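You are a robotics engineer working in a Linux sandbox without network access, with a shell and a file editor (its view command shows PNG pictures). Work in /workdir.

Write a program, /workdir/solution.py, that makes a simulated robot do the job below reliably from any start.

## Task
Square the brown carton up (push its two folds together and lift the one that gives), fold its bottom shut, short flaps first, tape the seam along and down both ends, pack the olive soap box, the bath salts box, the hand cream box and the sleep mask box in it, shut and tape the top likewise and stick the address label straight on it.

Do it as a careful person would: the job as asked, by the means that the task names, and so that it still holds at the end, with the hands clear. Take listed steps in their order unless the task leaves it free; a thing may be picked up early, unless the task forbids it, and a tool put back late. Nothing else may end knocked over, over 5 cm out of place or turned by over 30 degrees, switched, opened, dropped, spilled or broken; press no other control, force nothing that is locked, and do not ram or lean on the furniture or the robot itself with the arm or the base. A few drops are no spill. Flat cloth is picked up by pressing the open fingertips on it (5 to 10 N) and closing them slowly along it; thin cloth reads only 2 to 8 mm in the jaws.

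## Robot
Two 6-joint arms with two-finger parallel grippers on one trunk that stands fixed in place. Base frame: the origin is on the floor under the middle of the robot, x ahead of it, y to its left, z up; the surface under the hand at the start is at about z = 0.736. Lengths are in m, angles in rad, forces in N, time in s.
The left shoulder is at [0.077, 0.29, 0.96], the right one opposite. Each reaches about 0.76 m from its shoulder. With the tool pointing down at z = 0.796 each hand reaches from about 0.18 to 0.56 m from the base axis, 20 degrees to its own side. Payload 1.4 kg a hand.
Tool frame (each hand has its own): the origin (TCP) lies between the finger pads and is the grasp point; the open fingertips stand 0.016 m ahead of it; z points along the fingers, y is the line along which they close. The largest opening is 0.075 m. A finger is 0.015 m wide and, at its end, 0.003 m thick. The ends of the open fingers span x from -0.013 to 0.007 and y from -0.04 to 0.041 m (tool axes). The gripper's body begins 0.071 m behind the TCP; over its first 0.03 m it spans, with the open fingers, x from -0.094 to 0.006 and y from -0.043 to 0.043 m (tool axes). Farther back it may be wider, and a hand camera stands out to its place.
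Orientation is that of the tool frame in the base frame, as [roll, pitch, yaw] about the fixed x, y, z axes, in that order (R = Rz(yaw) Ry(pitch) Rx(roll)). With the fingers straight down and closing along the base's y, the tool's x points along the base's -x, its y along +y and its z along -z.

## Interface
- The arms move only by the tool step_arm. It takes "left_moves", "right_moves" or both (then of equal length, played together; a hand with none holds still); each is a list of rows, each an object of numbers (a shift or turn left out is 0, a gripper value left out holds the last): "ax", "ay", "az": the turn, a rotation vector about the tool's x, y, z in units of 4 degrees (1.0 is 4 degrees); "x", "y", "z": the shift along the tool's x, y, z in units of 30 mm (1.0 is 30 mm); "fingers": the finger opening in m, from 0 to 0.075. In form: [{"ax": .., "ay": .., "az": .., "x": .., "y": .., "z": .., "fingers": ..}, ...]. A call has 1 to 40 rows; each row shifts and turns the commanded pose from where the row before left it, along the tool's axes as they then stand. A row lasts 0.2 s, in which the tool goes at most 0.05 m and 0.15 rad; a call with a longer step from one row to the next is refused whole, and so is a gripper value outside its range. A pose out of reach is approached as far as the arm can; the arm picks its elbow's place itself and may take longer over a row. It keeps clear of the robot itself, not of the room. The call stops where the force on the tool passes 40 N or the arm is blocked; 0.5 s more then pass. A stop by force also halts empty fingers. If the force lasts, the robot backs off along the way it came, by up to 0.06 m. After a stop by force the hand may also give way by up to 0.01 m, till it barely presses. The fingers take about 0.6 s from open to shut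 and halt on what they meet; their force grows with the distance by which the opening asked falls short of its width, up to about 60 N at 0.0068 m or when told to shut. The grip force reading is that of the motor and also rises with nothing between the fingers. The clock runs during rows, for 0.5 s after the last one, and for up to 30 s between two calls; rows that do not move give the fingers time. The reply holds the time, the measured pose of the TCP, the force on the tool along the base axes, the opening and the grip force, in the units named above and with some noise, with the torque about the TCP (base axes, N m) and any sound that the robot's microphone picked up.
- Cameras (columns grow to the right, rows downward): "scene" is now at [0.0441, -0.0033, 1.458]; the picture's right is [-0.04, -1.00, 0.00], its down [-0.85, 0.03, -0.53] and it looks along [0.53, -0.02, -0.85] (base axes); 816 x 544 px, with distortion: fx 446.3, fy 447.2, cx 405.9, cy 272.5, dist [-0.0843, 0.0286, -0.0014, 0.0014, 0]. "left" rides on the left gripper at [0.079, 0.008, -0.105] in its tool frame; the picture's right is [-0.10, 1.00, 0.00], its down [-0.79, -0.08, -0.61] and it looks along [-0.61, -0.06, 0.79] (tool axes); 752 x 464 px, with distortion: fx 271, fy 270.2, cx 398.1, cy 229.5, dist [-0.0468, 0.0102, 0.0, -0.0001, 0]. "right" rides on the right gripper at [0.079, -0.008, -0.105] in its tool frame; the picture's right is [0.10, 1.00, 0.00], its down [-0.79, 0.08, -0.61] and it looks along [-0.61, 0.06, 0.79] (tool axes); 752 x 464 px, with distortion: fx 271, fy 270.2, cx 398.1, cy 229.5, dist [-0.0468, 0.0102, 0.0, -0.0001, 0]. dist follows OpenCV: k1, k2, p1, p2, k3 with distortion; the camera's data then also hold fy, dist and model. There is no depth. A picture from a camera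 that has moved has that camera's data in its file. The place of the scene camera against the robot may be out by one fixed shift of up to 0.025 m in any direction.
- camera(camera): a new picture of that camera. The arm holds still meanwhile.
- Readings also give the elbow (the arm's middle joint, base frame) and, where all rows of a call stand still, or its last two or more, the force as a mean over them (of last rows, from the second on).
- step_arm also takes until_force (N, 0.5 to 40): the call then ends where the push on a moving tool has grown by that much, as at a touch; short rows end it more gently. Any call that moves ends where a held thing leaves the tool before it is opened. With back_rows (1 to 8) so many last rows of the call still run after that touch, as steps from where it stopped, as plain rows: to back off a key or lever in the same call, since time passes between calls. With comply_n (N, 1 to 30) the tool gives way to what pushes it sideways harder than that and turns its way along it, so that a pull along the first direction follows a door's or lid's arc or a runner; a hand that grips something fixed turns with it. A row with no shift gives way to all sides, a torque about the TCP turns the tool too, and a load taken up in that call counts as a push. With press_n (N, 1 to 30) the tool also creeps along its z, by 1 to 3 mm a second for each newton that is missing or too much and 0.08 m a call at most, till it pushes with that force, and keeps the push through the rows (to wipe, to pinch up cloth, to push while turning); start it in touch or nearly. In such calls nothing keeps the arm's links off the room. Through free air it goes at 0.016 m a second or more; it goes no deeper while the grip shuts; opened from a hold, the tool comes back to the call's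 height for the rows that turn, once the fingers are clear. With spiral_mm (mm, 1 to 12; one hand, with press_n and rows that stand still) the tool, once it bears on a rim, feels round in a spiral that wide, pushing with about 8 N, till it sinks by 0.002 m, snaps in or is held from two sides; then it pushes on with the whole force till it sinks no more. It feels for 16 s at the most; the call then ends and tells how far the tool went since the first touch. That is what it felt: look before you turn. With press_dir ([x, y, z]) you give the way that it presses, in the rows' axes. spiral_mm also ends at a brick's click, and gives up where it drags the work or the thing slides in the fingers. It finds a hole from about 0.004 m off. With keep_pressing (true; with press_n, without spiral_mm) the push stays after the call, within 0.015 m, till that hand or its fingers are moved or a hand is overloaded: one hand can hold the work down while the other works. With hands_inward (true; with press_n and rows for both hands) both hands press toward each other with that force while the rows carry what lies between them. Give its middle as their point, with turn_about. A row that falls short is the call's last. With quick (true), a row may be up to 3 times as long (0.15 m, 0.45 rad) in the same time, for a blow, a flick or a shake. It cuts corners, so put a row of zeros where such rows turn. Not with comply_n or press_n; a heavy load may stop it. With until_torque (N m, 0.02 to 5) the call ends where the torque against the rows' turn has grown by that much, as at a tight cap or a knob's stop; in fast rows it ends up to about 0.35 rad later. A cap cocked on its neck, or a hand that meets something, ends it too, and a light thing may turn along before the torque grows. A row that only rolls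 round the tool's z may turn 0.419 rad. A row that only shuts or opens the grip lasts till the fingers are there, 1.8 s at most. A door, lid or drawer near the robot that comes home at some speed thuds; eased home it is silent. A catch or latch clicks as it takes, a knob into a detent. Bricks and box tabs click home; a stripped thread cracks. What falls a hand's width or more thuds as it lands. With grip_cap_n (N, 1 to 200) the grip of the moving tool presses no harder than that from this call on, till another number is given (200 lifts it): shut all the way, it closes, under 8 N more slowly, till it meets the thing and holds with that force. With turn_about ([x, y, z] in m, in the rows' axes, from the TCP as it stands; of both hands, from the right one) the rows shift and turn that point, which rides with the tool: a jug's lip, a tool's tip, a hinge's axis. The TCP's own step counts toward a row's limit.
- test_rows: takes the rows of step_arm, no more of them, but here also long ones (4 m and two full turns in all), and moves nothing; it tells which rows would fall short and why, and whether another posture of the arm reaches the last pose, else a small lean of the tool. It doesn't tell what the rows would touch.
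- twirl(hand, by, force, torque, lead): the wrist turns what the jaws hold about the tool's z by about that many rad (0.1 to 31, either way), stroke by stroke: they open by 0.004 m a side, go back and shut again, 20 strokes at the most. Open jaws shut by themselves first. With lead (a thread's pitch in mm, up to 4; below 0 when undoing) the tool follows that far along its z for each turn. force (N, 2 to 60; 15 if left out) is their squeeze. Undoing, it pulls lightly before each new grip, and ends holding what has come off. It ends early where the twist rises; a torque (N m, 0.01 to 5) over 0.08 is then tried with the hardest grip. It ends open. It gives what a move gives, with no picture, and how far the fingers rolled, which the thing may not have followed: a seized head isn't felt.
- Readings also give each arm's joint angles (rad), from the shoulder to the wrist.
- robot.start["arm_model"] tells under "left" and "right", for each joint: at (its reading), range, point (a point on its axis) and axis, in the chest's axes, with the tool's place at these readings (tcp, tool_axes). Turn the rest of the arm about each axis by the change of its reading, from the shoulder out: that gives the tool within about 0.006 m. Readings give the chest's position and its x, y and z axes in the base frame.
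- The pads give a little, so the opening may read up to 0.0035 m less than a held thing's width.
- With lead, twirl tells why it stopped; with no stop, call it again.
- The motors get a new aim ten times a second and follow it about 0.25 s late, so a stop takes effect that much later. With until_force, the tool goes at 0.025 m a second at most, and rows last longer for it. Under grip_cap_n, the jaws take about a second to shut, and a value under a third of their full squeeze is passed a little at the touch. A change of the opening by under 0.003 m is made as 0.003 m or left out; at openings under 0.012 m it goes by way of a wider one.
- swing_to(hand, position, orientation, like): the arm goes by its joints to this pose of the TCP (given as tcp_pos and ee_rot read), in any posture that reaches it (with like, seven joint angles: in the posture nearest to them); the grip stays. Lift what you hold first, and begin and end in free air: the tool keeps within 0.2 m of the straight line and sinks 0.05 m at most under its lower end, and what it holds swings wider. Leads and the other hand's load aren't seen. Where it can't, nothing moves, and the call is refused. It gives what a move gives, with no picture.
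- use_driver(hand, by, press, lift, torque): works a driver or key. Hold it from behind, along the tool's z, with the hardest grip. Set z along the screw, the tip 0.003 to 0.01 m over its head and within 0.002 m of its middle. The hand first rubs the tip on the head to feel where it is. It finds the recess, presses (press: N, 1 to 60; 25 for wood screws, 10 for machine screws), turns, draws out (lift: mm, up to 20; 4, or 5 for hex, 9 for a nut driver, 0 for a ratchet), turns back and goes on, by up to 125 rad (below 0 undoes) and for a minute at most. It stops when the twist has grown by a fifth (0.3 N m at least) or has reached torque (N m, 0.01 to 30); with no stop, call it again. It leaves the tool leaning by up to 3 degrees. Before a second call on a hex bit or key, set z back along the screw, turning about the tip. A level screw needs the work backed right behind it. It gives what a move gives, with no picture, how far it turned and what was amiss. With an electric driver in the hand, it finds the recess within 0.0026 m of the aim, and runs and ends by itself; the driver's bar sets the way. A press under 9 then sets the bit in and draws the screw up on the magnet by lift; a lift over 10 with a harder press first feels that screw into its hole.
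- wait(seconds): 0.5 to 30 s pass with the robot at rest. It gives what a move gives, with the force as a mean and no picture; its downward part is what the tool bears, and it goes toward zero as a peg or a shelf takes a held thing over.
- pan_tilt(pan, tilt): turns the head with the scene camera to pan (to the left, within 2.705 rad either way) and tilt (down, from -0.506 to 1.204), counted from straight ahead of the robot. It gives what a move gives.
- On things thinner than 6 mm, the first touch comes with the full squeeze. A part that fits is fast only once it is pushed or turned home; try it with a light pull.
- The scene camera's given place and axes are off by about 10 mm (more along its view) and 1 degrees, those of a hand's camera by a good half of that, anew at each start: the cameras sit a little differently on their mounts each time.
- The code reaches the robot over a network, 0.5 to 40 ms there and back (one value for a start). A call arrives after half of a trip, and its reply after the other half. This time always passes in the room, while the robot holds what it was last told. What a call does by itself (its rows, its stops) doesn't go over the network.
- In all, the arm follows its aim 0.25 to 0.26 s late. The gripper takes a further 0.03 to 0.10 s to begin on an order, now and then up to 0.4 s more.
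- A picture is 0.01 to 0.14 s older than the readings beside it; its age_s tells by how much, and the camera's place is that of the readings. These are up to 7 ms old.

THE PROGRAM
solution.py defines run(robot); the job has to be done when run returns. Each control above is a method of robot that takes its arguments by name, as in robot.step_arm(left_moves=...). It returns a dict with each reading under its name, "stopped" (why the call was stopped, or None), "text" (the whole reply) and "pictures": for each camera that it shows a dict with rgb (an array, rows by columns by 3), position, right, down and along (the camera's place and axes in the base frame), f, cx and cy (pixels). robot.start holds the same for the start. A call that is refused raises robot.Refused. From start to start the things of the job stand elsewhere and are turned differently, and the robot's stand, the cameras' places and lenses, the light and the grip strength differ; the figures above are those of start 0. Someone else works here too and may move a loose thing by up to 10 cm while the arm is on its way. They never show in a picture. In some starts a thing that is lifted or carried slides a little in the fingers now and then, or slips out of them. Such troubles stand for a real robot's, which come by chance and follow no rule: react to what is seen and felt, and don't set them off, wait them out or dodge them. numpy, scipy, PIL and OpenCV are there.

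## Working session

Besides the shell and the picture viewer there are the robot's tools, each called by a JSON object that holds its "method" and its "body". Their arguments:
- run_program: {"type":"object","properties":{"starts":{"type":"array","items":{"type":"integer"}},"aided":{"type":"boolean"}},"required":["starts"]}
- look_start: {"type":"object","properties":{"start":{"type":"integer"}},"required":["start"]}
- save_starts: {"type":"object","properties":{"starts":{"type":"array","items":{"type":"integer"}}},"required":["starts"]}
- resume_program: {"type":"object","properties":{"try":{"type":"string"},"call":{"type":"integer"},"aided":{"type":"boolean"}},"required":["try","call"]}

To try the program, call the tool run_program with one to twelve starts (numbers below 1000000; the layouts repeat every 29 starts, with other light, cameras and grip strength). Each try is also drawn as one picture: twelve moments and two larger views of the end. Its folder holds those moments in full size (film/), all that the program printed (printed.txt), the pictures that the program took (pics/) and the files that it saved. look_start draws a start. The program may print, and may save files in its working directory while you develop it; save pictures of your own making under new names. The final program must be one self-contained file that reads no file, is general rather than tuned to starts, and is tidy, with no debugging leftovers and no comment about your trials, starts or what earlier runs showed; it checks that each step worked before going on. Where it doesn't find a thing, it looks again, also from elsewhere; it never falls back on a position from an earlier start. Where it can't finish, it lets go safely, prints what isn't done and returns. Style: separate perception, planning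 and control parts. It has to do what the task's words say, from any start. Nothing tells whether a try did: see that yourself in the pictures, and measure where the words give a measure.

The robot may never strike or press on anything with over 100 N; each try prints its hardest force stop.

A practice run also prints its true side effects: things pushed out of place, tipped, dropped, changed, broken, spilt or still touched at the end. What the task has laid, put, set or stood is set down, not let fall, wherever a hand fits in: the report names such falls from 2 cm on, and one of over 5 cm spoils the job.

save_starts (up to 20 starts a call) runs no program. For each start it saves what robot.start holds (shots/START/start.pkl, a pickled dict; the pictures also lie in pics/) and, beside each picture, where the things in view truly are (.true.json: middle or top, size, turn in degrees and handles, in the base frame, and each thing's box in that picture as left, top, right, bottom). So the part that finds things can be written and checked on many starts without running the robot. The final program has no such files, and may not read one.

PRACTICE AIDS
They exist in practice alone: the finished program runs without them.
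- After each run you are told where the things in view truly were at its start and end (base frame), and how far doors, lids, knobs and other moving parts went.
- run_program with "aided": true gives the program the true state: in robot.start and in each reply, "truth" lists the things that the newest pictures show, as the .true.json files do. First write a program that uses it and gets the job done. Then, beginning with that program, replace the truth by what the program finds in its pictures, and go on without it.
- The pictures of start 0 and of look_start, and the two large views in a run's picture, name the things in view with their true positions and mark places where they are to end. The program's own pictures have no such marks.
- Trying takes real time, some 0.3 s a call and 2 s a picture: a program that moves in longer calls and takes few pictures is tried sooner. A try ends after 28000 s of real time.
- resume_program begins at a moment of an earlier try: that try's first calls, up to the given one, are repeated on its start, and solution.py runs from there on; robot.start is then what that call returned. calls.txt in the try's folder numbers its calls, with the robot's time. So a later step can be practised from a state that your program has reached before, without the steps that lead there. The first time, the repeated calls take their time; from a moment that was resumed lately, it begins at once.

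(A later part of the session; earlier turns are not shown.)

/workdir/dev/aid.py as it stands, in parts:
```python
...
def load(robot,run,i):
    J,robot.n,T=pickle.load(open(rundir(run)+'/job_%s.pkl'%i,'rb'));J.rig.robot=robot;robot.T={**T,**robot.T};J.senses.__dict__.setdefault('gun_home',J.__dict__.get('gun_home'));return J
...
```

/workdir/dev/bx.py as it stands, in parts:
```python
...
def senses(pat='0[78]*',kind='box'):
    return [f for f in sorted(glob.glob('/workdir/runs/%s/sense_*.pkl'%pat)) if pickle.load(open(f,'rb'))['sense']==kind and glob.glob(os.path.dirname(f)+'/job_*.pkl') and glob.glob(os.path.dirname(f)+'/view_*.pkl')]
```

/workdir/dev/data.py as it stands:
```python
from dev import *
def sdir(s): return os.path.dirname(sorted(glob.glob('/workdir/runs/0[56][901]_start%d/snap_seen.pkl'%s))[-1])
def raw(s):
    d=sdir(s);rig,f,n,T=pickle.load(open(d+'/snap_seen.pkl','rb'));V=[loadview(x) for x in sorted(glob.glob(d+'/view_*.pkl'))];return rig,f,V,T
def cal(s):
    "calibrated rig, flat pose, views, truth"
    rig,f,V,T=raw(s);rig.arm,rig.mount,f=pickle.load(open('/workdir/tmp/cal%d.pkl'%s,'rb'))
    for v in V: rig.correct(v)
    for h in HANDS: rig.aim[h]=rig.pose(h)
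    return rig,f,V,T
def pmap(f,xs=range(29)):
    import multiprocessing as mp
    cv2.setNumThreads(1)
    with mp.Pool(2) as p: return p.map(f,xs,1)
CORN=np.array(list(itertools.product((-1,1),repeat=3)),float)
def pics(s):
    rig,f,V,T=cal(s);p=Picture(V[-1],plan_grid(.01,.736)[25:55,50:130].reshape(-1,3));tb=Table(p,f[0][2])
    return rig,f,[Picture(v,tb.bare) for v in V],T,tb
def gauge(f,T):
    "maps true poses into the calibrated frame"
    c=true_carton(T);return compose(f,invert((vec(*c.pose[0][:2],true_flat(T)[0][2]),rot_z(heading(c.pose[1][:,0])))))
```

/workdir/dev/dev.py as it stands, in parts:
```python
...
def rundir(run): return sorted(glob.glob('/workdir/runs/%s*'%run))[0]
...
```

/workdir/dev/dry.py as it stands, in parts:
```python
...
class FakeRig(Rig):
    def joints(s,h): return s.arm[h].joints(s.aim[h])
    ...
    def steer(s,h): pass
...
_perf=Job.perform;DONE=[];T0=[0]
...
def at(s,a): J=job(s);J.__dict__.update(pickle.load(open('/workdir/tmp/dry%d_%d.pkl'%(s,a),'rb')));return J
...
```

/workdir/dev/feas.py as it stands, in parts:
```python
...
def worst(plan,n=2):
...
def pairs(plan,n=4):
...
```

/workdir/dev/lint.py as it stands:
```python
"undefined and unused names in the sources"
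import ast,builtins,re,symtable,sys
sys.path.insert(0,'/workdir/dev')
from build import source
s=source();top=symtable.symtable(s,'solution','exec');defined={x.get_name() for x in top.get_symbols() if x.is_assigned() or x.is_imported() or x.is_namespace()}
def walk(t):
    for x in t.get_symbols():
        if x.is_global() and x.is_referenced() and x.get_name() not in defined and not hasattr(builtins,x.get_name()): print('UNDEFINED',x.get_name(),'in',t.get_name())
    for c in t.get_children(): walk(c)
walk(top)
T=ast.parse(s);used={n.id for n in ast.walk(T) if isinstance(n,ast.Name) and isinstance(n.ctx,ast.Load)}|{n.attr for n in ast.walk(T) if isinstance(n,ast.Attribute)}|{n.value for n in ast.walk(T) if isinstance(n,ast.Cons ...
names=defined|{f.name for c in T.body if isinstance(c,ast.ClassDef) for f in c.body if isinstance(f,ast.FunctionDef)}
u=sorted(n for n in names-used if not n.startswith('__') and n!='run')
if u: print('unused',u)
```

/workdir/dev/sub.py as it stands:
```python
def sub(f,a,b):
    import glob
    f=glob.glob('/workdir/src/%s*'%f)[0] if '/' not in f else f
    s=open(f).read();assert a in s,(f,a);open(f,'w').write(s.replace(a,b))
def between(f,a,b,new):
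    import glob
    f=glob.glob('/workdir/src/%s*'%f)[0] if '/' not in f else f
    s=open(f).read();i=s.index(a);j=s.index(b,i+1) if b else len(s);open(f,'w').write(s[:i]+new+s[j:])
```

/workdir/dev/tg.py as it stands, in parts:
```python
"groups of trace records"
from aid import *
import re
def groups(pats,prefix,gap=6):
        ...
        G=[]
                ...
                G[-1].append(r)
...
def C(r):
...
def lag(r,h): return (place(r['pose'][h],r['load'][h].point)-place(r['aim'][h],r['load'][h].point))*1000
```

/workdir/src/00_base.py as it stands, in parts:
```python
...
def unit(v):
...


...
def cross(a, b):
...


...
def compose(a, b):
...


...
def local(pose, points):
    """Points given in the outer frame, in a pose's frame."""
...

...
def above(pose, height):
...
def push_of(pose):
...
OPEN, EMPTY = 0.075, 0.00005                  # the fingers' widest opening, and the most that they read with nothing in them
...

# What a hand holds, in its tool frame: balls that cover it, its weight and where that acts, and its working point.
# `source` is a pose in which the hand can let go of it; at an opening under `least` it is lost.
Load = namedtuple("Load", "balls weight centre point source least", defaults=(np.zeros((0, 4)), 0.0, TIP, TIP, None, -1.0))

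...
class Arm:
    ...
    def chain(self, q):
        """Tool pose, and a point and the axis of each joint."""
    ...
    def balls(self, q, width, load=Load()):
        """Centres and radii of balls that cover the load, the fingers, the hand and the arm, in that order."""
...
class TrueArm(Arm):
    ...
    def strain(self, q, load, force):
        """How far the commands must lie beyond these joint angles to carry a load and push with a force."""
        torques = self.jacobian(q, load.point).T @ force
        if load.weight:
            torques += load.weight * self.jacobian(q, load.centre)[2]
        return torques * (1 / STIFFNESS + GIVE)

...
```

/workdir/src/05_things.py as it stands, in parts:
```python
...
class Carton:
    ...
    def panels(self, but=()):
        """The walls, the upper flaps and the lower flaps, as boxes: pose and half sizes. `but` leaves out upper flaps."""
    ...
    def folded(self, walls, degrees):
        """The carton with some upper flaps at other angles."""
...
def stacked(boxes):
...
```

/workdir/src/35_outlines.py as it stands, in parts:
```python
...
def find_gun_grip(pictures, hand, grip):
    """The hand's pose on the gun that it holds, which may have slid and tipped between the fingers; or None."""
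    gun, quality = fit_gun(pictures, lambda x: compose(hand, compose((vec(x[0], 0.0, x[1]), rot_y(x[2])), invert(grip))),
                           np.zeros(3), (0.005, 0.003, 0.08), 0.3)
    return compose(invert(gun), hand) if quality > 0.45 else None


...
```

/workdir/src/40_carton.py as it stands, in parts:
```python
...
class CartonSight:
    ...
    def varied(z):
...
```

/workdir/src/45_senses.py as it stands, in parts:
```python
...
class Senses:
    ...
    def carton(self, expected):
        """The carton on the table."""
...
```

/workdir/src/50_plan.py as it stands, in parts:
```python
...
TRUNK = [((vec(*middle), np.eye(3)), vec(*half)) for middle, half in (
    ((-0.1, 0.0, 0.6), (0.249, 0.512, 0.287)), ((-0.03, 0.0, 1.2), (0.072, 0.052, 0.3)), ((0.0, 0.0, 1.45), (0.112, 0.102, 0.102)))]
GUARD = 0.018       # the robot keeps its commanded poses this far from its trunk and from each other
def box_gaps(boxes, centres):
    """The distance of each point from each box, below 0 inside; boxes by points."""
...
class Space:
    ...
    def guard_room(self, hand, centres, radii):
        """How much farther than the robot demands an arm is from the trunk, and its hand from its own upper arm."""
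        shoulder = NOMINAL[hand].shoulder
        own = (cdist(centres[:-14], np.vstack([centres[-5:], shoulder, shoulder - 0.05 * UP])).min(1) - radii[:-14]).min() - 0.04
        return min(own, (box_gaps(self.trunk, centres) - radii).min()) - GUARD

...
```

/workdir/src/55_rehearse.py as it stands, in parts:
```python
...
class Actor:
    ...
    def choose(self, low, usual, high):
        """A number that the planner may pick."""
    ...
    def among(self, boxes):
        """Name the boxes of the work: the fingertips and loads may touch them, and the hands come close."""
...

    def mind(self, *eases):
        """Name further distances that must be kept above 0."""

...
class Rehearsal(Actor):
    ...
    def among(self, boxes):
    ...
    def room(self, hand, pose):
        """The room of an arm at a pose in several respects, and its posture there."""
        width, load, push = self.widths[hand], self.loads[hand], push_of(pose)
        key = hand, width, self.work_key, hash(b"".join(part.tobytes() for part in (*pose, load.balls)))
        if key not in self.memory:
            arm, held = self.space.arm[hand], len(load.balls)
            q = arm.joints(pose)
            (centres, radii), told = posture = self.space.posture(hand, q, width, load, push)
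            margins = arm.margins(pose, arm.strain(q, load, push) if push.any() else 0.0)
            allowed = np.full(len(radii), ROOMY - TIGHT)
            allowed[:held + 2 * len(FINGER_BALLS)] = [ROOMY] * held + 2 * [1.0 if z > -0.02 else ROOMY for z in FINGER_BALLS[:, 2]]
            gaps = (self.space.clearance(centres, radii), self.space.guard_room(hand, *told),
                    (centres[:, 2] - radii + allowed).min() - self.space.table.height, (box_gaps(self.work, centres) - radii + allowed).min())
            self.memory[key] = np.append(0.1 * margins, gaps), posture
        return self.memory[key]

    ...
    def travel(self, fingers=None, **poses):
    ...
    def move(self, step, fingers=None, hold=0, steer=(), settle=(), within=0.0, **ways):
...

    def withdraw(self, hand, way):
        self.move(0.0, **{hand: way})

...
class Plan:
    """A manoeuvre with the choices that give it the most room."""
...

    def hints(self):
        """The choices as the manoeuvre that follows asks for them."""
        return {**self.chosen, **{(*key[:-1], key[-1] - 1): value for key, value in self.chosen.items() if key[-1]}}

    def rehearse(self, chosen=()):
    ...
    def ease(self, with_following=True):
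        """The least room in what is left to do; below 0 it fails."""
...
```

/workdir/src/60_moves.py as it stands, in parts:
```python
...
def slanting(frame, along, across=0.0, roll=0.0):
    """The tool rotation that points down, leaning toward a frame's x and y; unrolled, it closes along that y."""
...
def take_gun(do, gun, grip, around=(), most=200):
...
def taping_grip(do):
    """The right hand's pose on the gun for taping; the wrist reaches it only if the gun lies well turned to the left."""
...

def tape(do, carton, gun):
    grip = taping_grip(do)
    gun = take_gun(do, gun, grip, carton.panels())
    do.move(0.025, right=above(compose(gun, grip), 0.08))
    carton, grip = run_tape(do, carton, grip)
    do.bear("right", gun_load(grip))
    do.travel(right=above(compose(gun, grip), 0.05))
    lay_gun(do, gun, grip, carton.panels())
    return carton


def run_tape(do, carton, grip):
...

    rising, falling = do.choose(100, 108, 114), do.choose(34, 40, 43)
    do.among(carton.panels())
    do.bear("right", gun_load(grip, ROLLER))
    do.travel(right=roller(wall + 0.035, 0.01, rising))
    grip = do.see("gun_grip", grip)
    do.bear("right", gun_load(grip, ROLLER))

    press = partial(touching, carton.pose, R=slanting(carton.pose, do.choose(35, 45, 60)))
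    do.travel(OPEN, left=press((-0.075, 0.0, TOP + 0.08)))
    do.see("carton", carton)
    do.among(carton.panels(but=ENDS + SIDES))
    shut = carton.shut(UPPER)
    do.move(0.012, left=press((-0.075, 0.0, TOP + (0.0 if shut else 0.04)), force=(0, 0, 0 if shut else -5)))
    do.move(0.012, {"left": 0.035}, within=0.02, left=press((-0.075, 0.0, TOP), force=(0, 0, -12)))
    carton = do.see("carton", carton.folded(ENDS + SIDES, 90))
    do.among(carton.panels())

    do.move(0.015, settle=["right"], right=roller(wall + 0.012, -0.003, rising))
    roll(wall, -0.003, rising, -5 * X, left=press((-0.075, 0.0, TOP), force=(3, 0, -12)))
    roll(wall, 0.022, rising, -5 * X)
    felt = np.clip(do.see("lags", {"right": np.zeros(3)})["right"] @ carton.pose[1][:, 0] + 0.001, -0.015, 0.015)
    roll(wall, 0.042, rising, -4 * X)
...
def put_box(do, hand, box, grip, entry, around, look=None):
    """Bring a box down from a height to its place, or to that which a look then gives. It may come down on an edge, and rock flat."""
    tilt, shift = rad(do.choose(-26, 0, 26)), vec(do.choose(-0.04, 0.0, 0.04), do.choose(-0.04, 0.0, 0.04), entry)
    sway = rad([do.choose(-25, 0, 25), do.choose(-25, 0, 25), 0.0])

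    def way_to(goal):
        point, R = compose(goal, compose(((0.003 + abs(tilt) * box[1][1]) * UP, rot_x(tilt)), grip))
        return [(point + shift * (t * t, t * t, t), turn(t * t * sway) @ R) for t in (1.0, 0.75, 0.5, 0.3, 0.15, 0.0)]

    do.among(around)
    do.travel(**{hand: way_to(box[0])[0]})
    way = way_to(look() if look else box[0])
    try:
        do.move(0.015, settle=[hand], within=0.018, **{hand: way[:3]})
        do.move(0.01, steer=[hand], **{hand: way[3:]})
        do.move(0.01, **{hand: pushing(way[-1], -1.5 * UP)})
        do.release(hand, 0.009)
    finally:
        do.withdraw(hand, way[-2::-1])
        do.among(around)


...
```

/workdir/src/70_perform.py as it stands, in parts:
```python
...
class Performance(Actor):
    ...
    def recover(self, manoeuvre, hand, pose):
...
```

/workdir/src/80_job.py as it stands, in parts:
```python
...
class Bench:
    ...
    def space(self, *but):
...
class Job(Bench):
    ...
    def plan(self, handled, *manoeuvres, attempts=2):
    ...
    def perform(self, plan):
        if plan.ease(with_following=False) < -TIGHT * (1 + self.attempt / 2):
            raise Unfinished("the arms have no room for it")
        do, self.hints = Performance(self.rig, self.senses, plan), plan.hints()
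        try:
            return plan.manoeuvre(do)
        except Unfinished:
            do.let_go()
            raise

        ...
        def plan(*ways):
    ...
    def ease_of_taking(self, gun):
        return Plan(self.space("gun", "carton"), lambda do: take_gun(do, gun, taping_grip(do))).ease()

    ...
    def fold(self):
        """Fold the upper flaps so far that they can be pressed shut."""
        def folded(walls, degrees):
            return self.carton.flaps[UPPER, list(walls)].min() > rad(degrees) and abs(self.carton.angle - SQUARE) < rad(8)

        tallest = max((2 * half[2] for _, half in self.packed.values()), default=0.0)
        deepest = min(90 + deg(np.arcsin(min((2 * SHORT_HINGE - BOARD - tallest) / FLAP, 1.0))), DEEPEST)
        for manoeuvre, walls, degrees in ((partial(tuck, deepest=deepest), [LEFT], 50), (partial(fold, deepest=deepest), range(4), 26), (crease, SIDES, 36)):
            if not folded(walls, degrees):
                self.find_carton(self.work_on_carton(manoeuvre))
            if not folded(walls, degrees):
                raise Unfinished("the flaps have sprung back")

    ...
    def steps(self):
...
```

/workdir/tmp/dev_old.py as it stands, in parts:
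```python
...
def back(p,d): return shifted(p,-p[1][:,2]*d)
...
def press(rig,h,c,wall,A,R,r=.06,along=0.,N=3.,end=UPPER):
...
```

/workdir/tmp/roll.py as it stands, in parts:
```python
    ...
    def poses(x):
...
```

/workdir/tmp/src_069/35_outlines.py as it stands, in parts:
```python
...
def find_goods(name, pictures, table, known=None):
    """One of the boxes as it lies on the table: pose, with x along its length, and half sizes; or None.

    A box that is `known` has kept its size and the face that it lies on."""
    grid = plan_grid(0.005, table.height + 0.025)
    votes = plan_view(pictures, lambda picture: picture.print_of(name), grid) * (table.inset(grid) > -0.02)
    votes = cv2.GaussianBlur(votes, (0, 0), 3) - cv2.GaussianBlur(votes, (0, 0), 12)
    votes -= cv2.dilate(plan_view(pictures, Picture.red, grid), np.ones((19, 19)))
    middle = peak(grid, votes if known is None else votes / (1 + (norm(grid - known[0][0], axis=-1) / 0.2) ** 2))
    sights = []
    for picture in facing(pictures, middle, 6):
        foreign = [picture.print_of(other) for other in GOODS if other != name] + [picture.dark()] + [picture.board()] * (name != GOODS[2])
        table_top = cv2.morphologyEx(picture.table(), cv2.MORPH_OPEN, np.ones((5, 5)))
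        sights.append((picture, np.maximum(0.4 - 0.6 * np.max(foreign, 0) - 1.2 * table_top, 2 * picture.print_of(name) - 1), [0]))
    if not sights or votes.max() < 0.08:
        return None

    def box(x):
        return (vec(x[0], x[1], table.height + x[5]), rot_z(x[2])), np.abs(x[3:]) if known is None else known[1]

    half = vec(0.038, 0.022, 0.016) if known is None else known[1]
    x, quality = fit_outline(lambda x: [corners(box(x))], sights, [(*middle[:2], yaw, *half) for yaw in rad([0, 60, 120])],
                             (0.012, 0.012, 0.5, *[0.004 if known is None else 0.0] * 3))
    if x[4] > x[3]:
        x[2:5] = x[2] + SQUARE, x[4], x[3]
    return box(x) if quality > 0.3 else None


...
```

```bash
cd /workdir && cat > tmp/e.py <<'E'
import sys; sys.path.insert(0,'/workdir/dev')
from sub import *
sub('60','''R=slanting(carton.pose, do.choose(35, 45, 60)))
    do.travel(OPEN, left=press((-0.075, 0.0, TOP + 0.08)))
    do.see("carton", carton)
    do.among(carton.panels(but=ENDS + SIDES))
    shut = carton.shut(UPPER)
    do.move(0.012, left=press((-0.075, 0.0, TOP + (0.0 if shut else 0.04)), force=(0, 0, 0 if shut else -5)))
''','''R=slanting(carton.pose, 44))
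    do.travel(OPEN, left=press((-0.075, 0.0, TOP + 0.08)))
    between = FLAP * np.sin(do.see("carton", carton).flaps[UPPER, list(SIDES)]) @ (0.5, -0.5)
    do.among(carton.panels(but=ENDS + SIDES))
    do.move(0.012, left=press((-0.075, 0.0, TOP)) if carton.shut(UPPER) else
            [press((-0.075, between, TOP + 0.07)), press((-0.075, between, TOP + 0.04), force=(0, 0, -5))])
''')
sub('80','(crease, SIDES, 36)):\n            if not folded(walls, degrees):','(crease, SIDES, 36)):\n            if not folded(walls, 43 if self.attempt and manoeuvre is crease else degrees):')
sub('35','if quality > 0.45 else','if quality > 0.3 else')
between('60','def tape(do, carton, gun):','    carton, grip = run_tape','''def lift_gun(do, gun, around=()):
    """Take the gun up for taping; gives where it lay, and the grip."""
    grip = taping_grip(do)
    gun = take_gun(do, gun, grip, around)
    do.move(0.025, right=[above(compose(gun, grip), height) for height in (0.002, 0.08)])
    return gun, grip


def tape(do, carton, gun):
    gun, grip = lift_gun(do, gun, carton.panels())
''')
sub('80','lambda do: take_gun(do, gun, taping_grip(do))).ease()','partial(lift_gun, gun=gun)).ease()')
sub('60','''        do.move(0.01, steer=[hand], **{hand: way[3:]})
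''','''        do.move(0.01, within=0.05, **{hand: way[3:]})
        do.seat(hand)
''')
sub('55','''    def mind(self, *eases):
        """Name further''','''    def seat(self, hand):
        """Bring a hand that sets a box down to its aim."""

    def mind(self, *eases):
        """Name further''')
sub('70','''    def withdraw(self''','''    def seat(self, hand):
        """A box that has slid down in the fingers keeps the hand up; in a light grip it slides back."""
        if self.rig.lag(hand)[2] > 0.012:
            for most in (3, GENTLE):
                self.rig.grip(most, **{hand: 0.0})
        self.rig.steer(hand)

    def withdraw(self''')
sub('70','''            if load.weight:
''','''            if load.weight:
                self.recover(back_off, hand, rig.aim[hand])
''')
sub('55','''            gaps = (self.space.clearance''','''            allowed[WRIST_MOTOR] = 0.002
            gaps = (self.space.clearance''')
sub('00','''

# What a hand holds''','''WRIST_MOTOR = -14        # the first of the arm's own balls; unlike the others, it fits its part closely


# What a hand holds''')
sub('50','centres[:-14]','centres[:WRIST_MOTOR]');sub('50','radii[:-14]','radii[:WRIST_MOTOR]')
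sub('50','(0.249, 0.512','(0.256, 0.512')
sub('55','''    def hints(self):''','''    def varied(self, seed):
        """The plan with its choices changed a little at random, if that leaves it room."""
        rng, keys = np.random.default_rng(seed), self.rehearse().free
        others = (Plan(self.space, self.manoeuvre, {
            key: np.clip(rng.normal(self.chosen.get(key, key[1]), share * (key[2] - key[0])), key[0], key[2]) for key in keys})
            for share in np.linspace(0.25, 0.05, 20))
        least = min(self.ease(), TIGHT)
        return next((other for other in others if other.ease() >= least), self)

    def hints(self):''')
sub('80','''        do, self.hints = Performance''','''        plan = plan.varied(self.attempt) if self.attempt in (3, 5, 6) else plan
        do, self.hints = Performance''')
E
python3 tmp/e.py; grep -n -B3 -A3 "^WRIST_MOTOR" src/00_base.py; python3 dev/lint.py; ls -la tmp/dry*.txt; (timeout 3000 python3 dev/dry.py "range(29)" > tmp/dry107.txt 2>&1 &) ; sleep 5; cat tmp/dry107.txt
```

```text
187-                      + [(-0.044, 0.0, z, 0.031) for z in (-0.115, -0.14, -0.166)])
188-FOREARM_BALLS = np.array([(x, 0.0, 0.06, 0.038) for x in (0.245, 0.205, 0.165)]
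189-                         + [(0.125, 0.0, 0.053, 0.04), (0.085, 0.0, 0.046, 0.046), (0.04, 0.0, 0.04, 0.055), (0.0, 0.0, 0.0, 0.05)])
190:WRIST_MOTOR = -14        # the first of the arm's own balls; unlike the others, it fits its part closely
191-
192-
193-# What a hand holds, in its tool frame: balls that cover it, its weight and where that acts, and its working point.
-rw-r--r-- 1 agent agent 2807 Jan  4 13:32 tmp/dry.txt
-rw-r--r-- 1 agent agent  636 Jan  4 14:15 tmp/dry1.txt
-rw-r--r-- 1 agent agent 2847 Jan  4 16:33 tmp/dry_all.txt
-rw-r--r-- 1 agent agent 3063 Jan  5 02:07 tmp/dry_base.txt
-rw-r--r-- 1 agent agent 3242 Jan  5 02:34 tmp/dry_new.txt
```

```bash
cd /workdir && sleep 575; cat tmp/dry107.txt | cut -c1-200
```

```text
1 ok sim 921 cpu 108 move_gun*2 shift_open*2 move_box*4
    set_upright(0.39 -0.20 -95) -0 put_box:672 r.work, -0 put_box:674 r.work [15s]
0 ok sim 937 cpu 115 move_gun*2 shift_open*2 shift_shut*1 move_box*3
    set_upright(0.42 -0.16 -92) -1 put_box:677 r.work, -0 try_packing:704 fit [19s]
2 FAIL 4 packing the olive soap box: the arms have no room for it sim 416 cpu 77 move_gun*1 shift_open*1 move_box*1
    set_upright(0.46 -0.13 -91) -3 try_packing:704 fit, 0 put_box:672 r.work [17s]
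    pack(-0.05 0.05 0) -16 put_box:672 r.work, -16 put_box:674 r.work [5s]
3 ok sim 1051 cpu 153 move_gun*2 shift_flat*1 shift_open*2 shift_shut*1 move_box*6
    set_upright(0.42 -0.16 -94) -2 put_box:672 r.work, -2 put_box:674 r.work [19s]
4 ok sim 989 cpu 151 move_gun*2 shift_open*2 shift_shut*1 move_box*5
    set_upright(0.38 -0.18 -94) -1 put_box:672 r.work, -1 put_box:674 r.work [16s]
5 ok sim 887 cpu 96 move_gun*2 shift_open*2 move_box*2
    set_upright(0.43 -0.05 -103) -3 put_box:672 l.work, -3 put_box:674 l.work [16s]
    lay_label -1 lay_label:798 r.J4, 1 lay_label:799 arms [1s]
6 ok sim 987 cpu 137 move_gun*2 shift_flat*1 shift_shut*2 move_box*4
7 ok sim 911 cpu 118 move_gun*2 shift_flat*1 move_box*3
    set_upright(0.37 -0.20 -93) 0 put_box:672 r.work, 0 put_box:674 r.work [21s]
    pack(0.04 -0.02 180) 0 put_box:672 r.work, 0 put_box:674 r.work [4s]
```

```bash
cd /workdir && cat tmp/dry_new.txt | cut -c1-170; sleep 500
```

```text
0 ok sim 861 cpu 77 move_gun*2 move_box*3
1 ok sim 904 cpu 92 move_gun*2 move_box*5
    set_upright(0.38 -0.19 -99) 1 put_box:665 r.work, 1 put_box:666 r.work [15s]
    pack(0.04 -0.02 180) 0 put_box:665 r.work, 0 put_box:666 r.work [6s]
2 ok sim 990 cpu 107 move_gun*2 shift_open*2 shift_shut*1 move_box*4
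    set_upright(0.47 -0.14 -95) -2 try_packing:696 fit, 2 roll_over:562 r.J4 [15s]
3 ok sim 997 cpu 123 move_gun*2 shift_shut*1 move_box*6
    open_up(0.40 -0.34 -98) -2 lift_and_shear:151 l.self [8s]
    stand_up(0.38 -0.13 -82) -2 lift_and_shear:151 l.self, 4 lift_and_shear:169 l.reach [0s]
5 ok sim 915 cpu 77 move_gun*2 move_box*4
4 ok sim 946 cpu 141 move_gun*2 shift_shut*1 move_box*5
    stand_up(0.36 -0.11 -90) -4 fold_flaps:328 l.J5, 4 fold_flaps:329 l.J5 [0s]
    set_upright(0.38 -0.20 -98) 1 put_box:665 r.work, 1 put_box:666 r.work [16s]
    pack(0.05 -0.01 180) 1 put_box:665 r.work, 1 put_box:666 r.work [5s]
6 ok sim 973 cpu 125 move_gun*2 shift_flat*1 shift_shut*1 move_box*4
7 ok sim 917 cpu 108 move_gun*2 shift_flat*1 move_box*3
9 ok sim 1050 cpu 110 move_gun*2 shift_flat*1 shift_shut*1 move_box*6
8 ok sim 899 cpu 127 move_gun*2 shift_shut*1 move_box*3
11 ok sim 951 cpu 106 move_gun*2 shift_shut*1 move_box*4
    move_box(0.43 -0.01 -19) 1 pick_box:644 r.work, 1 pick_box:645 r.work [15s]
10 ok sim 960 cpu 167 move_gun*2 shift_flat*1 shift_shut*1 move_box*4
    tuck(0.45 -0.12 -88) -5 fold_flaps:328 l.J5 [22s]
13 ok sim 916 cpu 77 move_gun*2 shift_flat*1 move_box*4
12 ok sim 1015 cpu 149 move_gun*2 shift_flat*1 shift_open*2 shift_shut*1 move_box*4
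    set_upright(0.44 -0.15 -94) -1 try_packing:696 fit, -1 put_box:669 r.work [15s]
14 ok sim 908 cpu 81 move_gun*2 move_box*4
15 ok sim 1021 cpu 125 move_gun*2 shift_shut*1 move_box*7
17 FAIL 1 squaring the carton up: the arms have no room for it sim 10 cpu 34 shift_flat*1
    shift_flat(0.40 -0.32 -107) -7 shift_flat:70 fit, -1 lift:96 l.things [34s]
16 ok sim 912 cpu 114 move_gun*2 move_box*4
    stand_up(0.45 -0.12 -81) -4 fold_flaps:328 l.J5 [41s]
    take_label -3 lay_label:790 r.J4, 2 lay_label:791 arms [3s]
    lay_label -1 lay_label:790 r.J4, 0 lay_label:791 arms [1s]
19 ok sim 862 cpu 61 move_gun*2 move_box*3
    open_up(0.50 -0.21 -82) 1 open_up:109 r.things [9s]
18 ok sim 966 cpu 115 move_gun*2 move_box*6
20 ok sim 919 cpu 78 move_gun*2 move_box*5
21 ok sim 916 cpu 98 move_gun*2 move_box*4
    open_up(0.51 -0.10 -110) 0 open_up:134 l.reach [7s]
22 ok sim 908 cpu 69 move_gun*2 move_box*4
23 ok sim 912 cpu 102 move_gun*2 move_box*4
    set_upright(0.42 -0.17 -96) 1 try_packing:696 fit, 1 put_box:669 r.work [16s]
    pack(0.05 -0.01 180) 1 put_box:665 r.work, 1 put_box:666 r.work [4s]
24 ok sim 906 cpu 97 move_gun*2 move_box*4
    pack(0.04 -0.02 180) 0 put_box:665 r.work, 0 put_box:666 r.work [5s]
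26 ok sim 874 cpu 71 move_gun*2 move_box*3
25 ok sim 1009 cpu 124 move_gun*2 shift_open*2 shift_shut*1 move_box*6
    set_upright(0.42 -0.15 -94) -1 try_packing:696 fit, 1 put_box:665 r.work [13s]
27 ok sim 897 cpu 103 move_gun*2 shift_flat*1 move_box*2
28 ok sim 984 cpu 120 move_gun*2 shift_shut*1 move_box*6
    pack(0.04 -0.01 180) 1 put_box:665 r.work, 1 put_box:666 r.work [5s]

real	25m31.446s
user	49m38.046s
sys	0m1.610s
```

```bash
cd /workdir && pkill -f dry.py; tail -n +19 tmp/dry107.txt | cut -c1-170; cat tmp/d2.py; cat dev/feas.py | cut -c1-250 | head -40
```

```text
9 ok sim 1089 cpu 165 move_gun*2 shift_flat*1 shift_open*2 shift_shut*1 move_box*6
    set_upright(0.40 -0.14 -93) -2 try_packing:704 fit, -1 put_box:672 r.work [16s]
    shift_shut(0.34 -0.18 -80) -6 take_label:751 l.work, -3 take_label:749 fit [18s]
    take_label -3 take_label:749 fit, -2 take_label:753 l.work [2s]
8 ok sim 964 cpu 209 move_gun*2 shift_open*2 move_box*4
    open_up(0.45 -0.26 -73) -1 lift_and_shear:151 l.self, 4 lift_and_shear:169 l.reach [0s]
    stand_up(0.38 -0.20 -100) -1 fold_flaps:328 l.J5, -1 lift_and_shear:151 l.self [71s]
    set_upright(0.38 -0.19 -94) -0 put_box:672 r.work, -0 put_box:674 r.work [20s]
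11 ok sim 1019 cpu 144 move_gun*2 shift_open*2 shift_shut*1 move_box*4
    set_upright(0.43 -0.15 -92) -1 try_packing:704 fit, -1 put_box:672 r.work [16s]
10 ok sim 1049 cpu 206 move_gun*2 shift_flat*1 shift_open*2 shift_shut*1 move_box*5
    set_upright(0.45 -0.17 -95) 0 put_box:672 r.work, 0 put_box:674 r.work [18s]
13 ok sim 954 cpu 96 move_gun*2 shift_flat*1 shift_open*2 move_box*4
    set_upright(0.38 -0.06 -106) -4 put_box:672 l.work, -4 put_box:674 l.work [16s]
12 ok sim 1010 cpu 173 move_gun*2 shift_flat*1 shift_open*2 shift_shut*1 move_box*4
    set_upright(0.43 -0.16 -93) -23 put_box:672 r.work, -23 put_box:674 r.work [16s]
14 ok sim 936 cpu 132 move_gun*2 shift_open*2 move_box*4
    open_up(0.41 -0.20 -92) -1 lift_and_shear:151 l.self [5s]
    stand_up(0.35 -0.15 -94) 1 lift_and_shear:151 l.self [36s]
    set_upright(0.41 -0.19 -95) -0 put_box:672 r.work, -0 put_box:674 r.work [16s]
    take_label -0 take_label:749 fit [3s]
import sys;sys.path.insert(0,'/workdir/dev')
from tg import *
L=[];Js={}
for n,g in groups(sys.argv[1:],'put_box',4):
    run=n.replace('_','_start')
    if run not in Js: Js={run:pickle.load(open(sorted(glob.glob(rundir(run)+'/job_c*.pkl'))[-1],'rb'))[0]}
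    J=Js[run];G=J.senses.G
    for h in HANDS:
        K=[i for i,r in enumerate(g) if push_of(r['aim'][h])[2]<-1 and r['load'][h].weight]
        if not K: continue
        r=g[K[0]-1]
        try: c=C(r)
        except Exception: continue
        c=c.at(compose(G,c.pose))
        if not c.shut(LOWER) or norm(c.pose[0]-r['pose'][h][0])>.11: continue
        o=[]
        for k in('aim','pose'):
            cs,rs=J.rig.arm[h].balls(J.rig.arm[h].joints(r[k][h]),r['w'][h]);gp=(box_gaps(stacked(c.panels()[:8]),cs)-rs)[:,20:];i,b=np.unravel_index(gp.argmin(),gp.shape);o+=[gp.min()*1000,i,b+20]
        L.append((*o,lag(r,h)[2],n[4:]))
L.sort();print('; '.join('%.0f p%d b%d>%.0f p%d b%d z%.0f %s'%l for l in L if l[0]<2 or l[-2]>12));print(len(L),np.percentile([l[0] for l in L],[10,25,50,75]))
from dev import *
import time
from data import pmap
from wmap import world,wmap
def W(s):
    rig,f,B,g,l,tb,_=world(s);rig.load={h:Load() for h in HANDS};return rig,f,B,g,l,tb
NAMES='J1 J2 J3 J4 J5 J6 reach things self table work'.split()
def worst(plan,n=2):
    "the tightest places of a plan"
    import traceback
    R=sol.Rehearsal;tags={};r0,m0=R.reach,R.mind
    def where(): return next(('%s:%d'%(fr.name,fr.lineno) for fr in traceback.extract_stack()[::-1] if '60_moves' in fr.filename and fr.name!='roll'),'')
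    def reach(s,poses,parts=1): tags[len(s.eases)]=(where(),[h[0]+'.'+k for h in poses for k in NAMES]+['arms']);r0(s,poses,parts)
    def mind(s,*e): tags[len(s.eases)]=(where(),['fit']+['foot']*20);m0(s,*e)
    R.reach,R.mind=reach,mind
    try: E=plan.rehearse().eases
    finally: R.reach,R.mind=r0,m0
    L=sorted((e.min(),tags[i][0]+' '+tags[i][1][e.argmin()]) for i,e in enumerate(E));o={}
    for e,t in L: o.setdefault(t,e)
    return ', '.join('%.0f %s'%(e*1000,t) for t,e in list(o.items())[:n] if e<.004 or t==L[0][1])
def xy(p): return '(%.2f %.2f %.0f)'%(*p[0][:2],deg(heading(p[1][:,0])))
def result(plan): return plan.manoeuvre(Rehearsal(plan.space,plan.chosen,plan.seen,plan.memory))
def solve(rig,tb,boxes,*ms,**k):
    t=time.process_time();p=best_plan(Space(rig,tb,boxes),ms,**k);p.t=time.process_time()-t;p.txt='%s [%.0fs]'%(worst(p),p.t);return p
def brief(r):
    try: return xy(r.pose if isinstance(r,Carton) else r[0] if isinstance(r[0],tuple) else r)
    except Exception: return ''
def pairs(plan,n=4):
    "the tightest ball-work pairs"
    R=sol.Rehearsal;r0=R.room;L={}
    def room(s,h,pose):
        o=r0(s,h,pose);c,r=o[1][0];k=len(s.loads[h].balls);g=box_gaps(s.work,c)-r
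        for b,i in zip(*np.nonzero(g<.004)):
            i2=i-k
            if i2>=0 and not(i2<20 and FINGER_BALLS[i2%10,2]>-.02): L[int(i2),int(b)]=min(L.get((i2,b),1),g[b,i])
        return o
    R.room=room
    try: plan.rehearse()
    finally: R.room=r0
    return ['ball%d box%d %.0f'%(*k,v*1000) for k,v in sorted(L.items(),key=lambda t:t[1])[:n]]
```

```bash
cd /workdir && cat > tmp/w1.py <<'E'
import sys;sys.path.insert(0,'/workdir/dev')
from dry import *
import dry
def perform(s,p):
    if p.manoeuvre.func.__name__=='pack':
        h=p.manoeuvre.keywords['hand'];R=sol.Rehearsal;r0=R.release;P=[]
        def release(d,hand,by): P.append((d.poses[hand],d.widths[hand]));r0(d,hand,by)
        R.release=release;p.rehearse();R.release=r0
        pose,w=P[-1];arm=s.rig.arm[h];q=arm.joints(pose);_,pts,ax=arm.chain(q);wr=arm.side*ax[4];c=s.carton
        u=unit(cross(wr,UP));v=cross(wr,u);cyl=np.array([pts[4]+l*wr+.0285*(np.cos(a)*u+np.sin(a)*v) for l in np.linspace(.03,.0895,12) for a in np.linspace(0,6.283,48)])
        g=box_gaps(stacked(c.panels()[4:8]),cyl);i,k=np.unravel_index(g.argmin(),g.shape)
        print(h[0],'%.0f'%(p.ease()*1000),worst(p,3),'|',pairs(p,5),'tool z',(pose[1][:,2]@c.pose[1]).round(2),'x',(pose[1][:,0]@c.pose[1]).round(2),'wrist',(wr@c.pose[1]).round(2),'cyl gap %.0f flap %d at'%(g.min()*1000,i),(local(c.pose,cyl[k])*1000).round(),'lowest %.0f'%(1000*local(c.pose,cyl)[:,2].min()),flush=True)
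    return dry._perf(s,p)
Job.perform=perform
def one(s):
    J=at(s,4)
    try:
        for n,f in J.steps()[4:8]: f()
    except Unfinished as e: print(e)
for s in eval(sys.argv[1]): print(s);one(s)
E
python3 tmp/w1.py "[7,6]" 2>&1 | cut -c1-420
```

```text
7
r 9 9 put_box:677 r.work | ['ball9 box6 -3', 'ball8 box6 -0', 'ball9 box2 1', 'ball6 box6 2', 'ball7 box6 3'] tool z [-0.21  0.43 -0.88] x [-0.98 -0.09  0.19] wrist [-0.21  0.86  0.47] cyl gap 18 flap 2 at [ 37.  68. 145.] lowest 116
r 3 3 put_box:672 r.work, 3 put_box:674 r.work, 3 put_box:675 r.work | ['ball17 box4 -7', 'ball18 box4 -7', 'ball17 box8 -7', 'ball18 box8 -6', 'ball19 box8 -6'] tool z [ 0.21  0.37 -0.9 ] x [ 0.98 -0.08  0.2 ] wrist [-0.48  0.84  0.24] cyl gap 6 flap 2 at [-76.  74. 133.] lowest 114
r 7 7 put_box:677 r.work | ['ball18 box4 -5', 'ball19 box4 -5', 'ball17 box4 -5', 'ball19 box0 -2', 'ball18 box0 -1'] tool z [-0.34 -0.03 -0.94] x [-0.94  0.01  0.34] wrist [-0.25  0.97  0.05] cyl gap 13 flap 2 at [ 56.  67. 119.] lowest 95
r 0 0 put_box:672 r.work, 0 put_box:674 r.work, 0 put_box:675 r.work | ['ball36 box5 -8', 'ball18 box8 -6', 'ball18 box4 -6', 'ball17 box8 -6', 'ball17 box4 -6'] tool z [ 0.22 -0.03 -0.98] x [0.98 0.01 0.22] wrist [-0.49  0.86 -0.14] cyl gap -1 flap 3 at [-111.   48.  123.] lowest 93
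6
r 11 11 pick_box:647 r.work | ['ball17 box8 -1', 'ball9 box6 -1', 'ball18 box8 -1', 'ball17 box4 -1', 'ball19 box8 -1'] tool z [-0.19  0.43 -0.88] x [-0.98 -0.08  0.17] wrist [-0.2   0.86  0.46] cyl gap 21 flap 2 at [ 37.  65. 146.] lowest 118
r 5 5 put_box:672 r.work | ['ball19 box6 -6', 'ball18 box6 -5', 'ball36 box5 -3', 'ball19 box2 -3', 'ball17 box6 -3'] tool z [ 0.2   0.35 -0.92] x [ 0.98 -0.07  0.19] wrist [-0.44  0.87  0.23] cyl gap 3 flap 2 at [-76.  78. 133.] lowest 116
r 8 8 put_box:677 r.work | ['ball17 box4 -4', 'ball18 box4 -4', 'ball19 box4 -3', 'ball19 box0 -1', 'ball18 box0 -1'] tool z [-0.33 -0.   -0.94] x [-0.94  0.    0.33] wrist [-0.23  0.97  0.07] cyl gap 14 flap 2 at [ 59.  66. 121.] lowest 96
r 1 1 put_box:672 r.work, 1 put_box:674 r.work, 1 put_box:675 r.work | ['ball36 box5 -7', 'ball17 box8 -6', 'ball17 box4 -6', 'ball18 box8 -6', 'ball18 box4 -6'] tool z [ 0.22  0.08 -0.97] x [ 0.98 -0.02  0.22] wrist [-0.46  0.89 -0.03] cyl gap 1 flap 3 at [-109.   45.  126.] lowest 103
```

```bash
cd /workdir; cat > tmp/d5.py <<'E'
import sys;sys.path.insert(0,'/workdir/dev')
from tg import *
L=[];Js={}
for n,g in groups(sys.argv[1:],'put_box',4):
    run=n.replace('_','_start')
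    if run not in Js: Js={run:pickle.load(open(sorted(glob.glob(rundir(run)+'/job_c*.pkl'))[-1],'rb'))[0]}
    J=Js[run];G=J.senses.G
    for h in HANDS:
        K=[i for i,r in enumerate(g) if push_of(r['aim'][h])[2]<-1 and r['load'][h].weight]
        if not K: continue
        r=g[K[0]-1]
        try: c=C(r)
        except Exception: continue
        c=c.at(compose(G,c.pose))
        if not c.shut(LOWER) or norm(c.pose[0]-r['pose'][h][0])>.11: continue
        arm=J.rig.arm[h];q=arm.joints(r['aim'][h]);_,pts,ax=arm.chain(q);wr=arm.side*ax[4]
        u=unit(cross(wr,UP));v=cross(wr,u);cyl=np.array([pts[4]+l*wr+.0285*(np.cos(a)*u+np.sin(a)*v) for l in np.linspace(.03,.0895,12) for a in np.linspace(0,6.283,48)])
        P=stacked([(compose(p,(-.03*Y,np.eye(3))),s+.03*Y) for p,s in c.panels()[4:8]])
        gc=box_gaps(P,cyl);cs,rs=arm.balls(q,r['w'][h]);gb=box_gaps(P,cs)-rs
        L.append((gc.min()*1000,gc.min(1).argmin(),gb[:,40].min()*1000,gb[:,36].min()*1000,lag(r,h)[2],n[4:]))
L.sort();print('; '.join('cyl %.0f f%d ball %.0f cam %.0f z%.0f %s'%l for l in L if l[0]<7 or l[-2]>10 or l[3]<-3));print(len(L))
E
python3 tmp/d5.py '104_*' '105_*' '102_*' 2>&1 | tail -3
```

```text
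cyl -5 f3 ball -6 cam -5 z1 124; cyl -0 f3 ball -4 cam -5 z2 124; cyl 1 f3 ball -3 cam -7 z2 148; cyl 3 f2 ball -1 cam 10 z-1 144; cyl 3 f3 ball -2 cam -2 z17 121; cyl 4 f2 ball -1 cam 5 z-0 124; cyl 6 f3 ball -1 cam 0 z4 150; cyl 7 f3 ball -1 cam 0 z2 179
10
```

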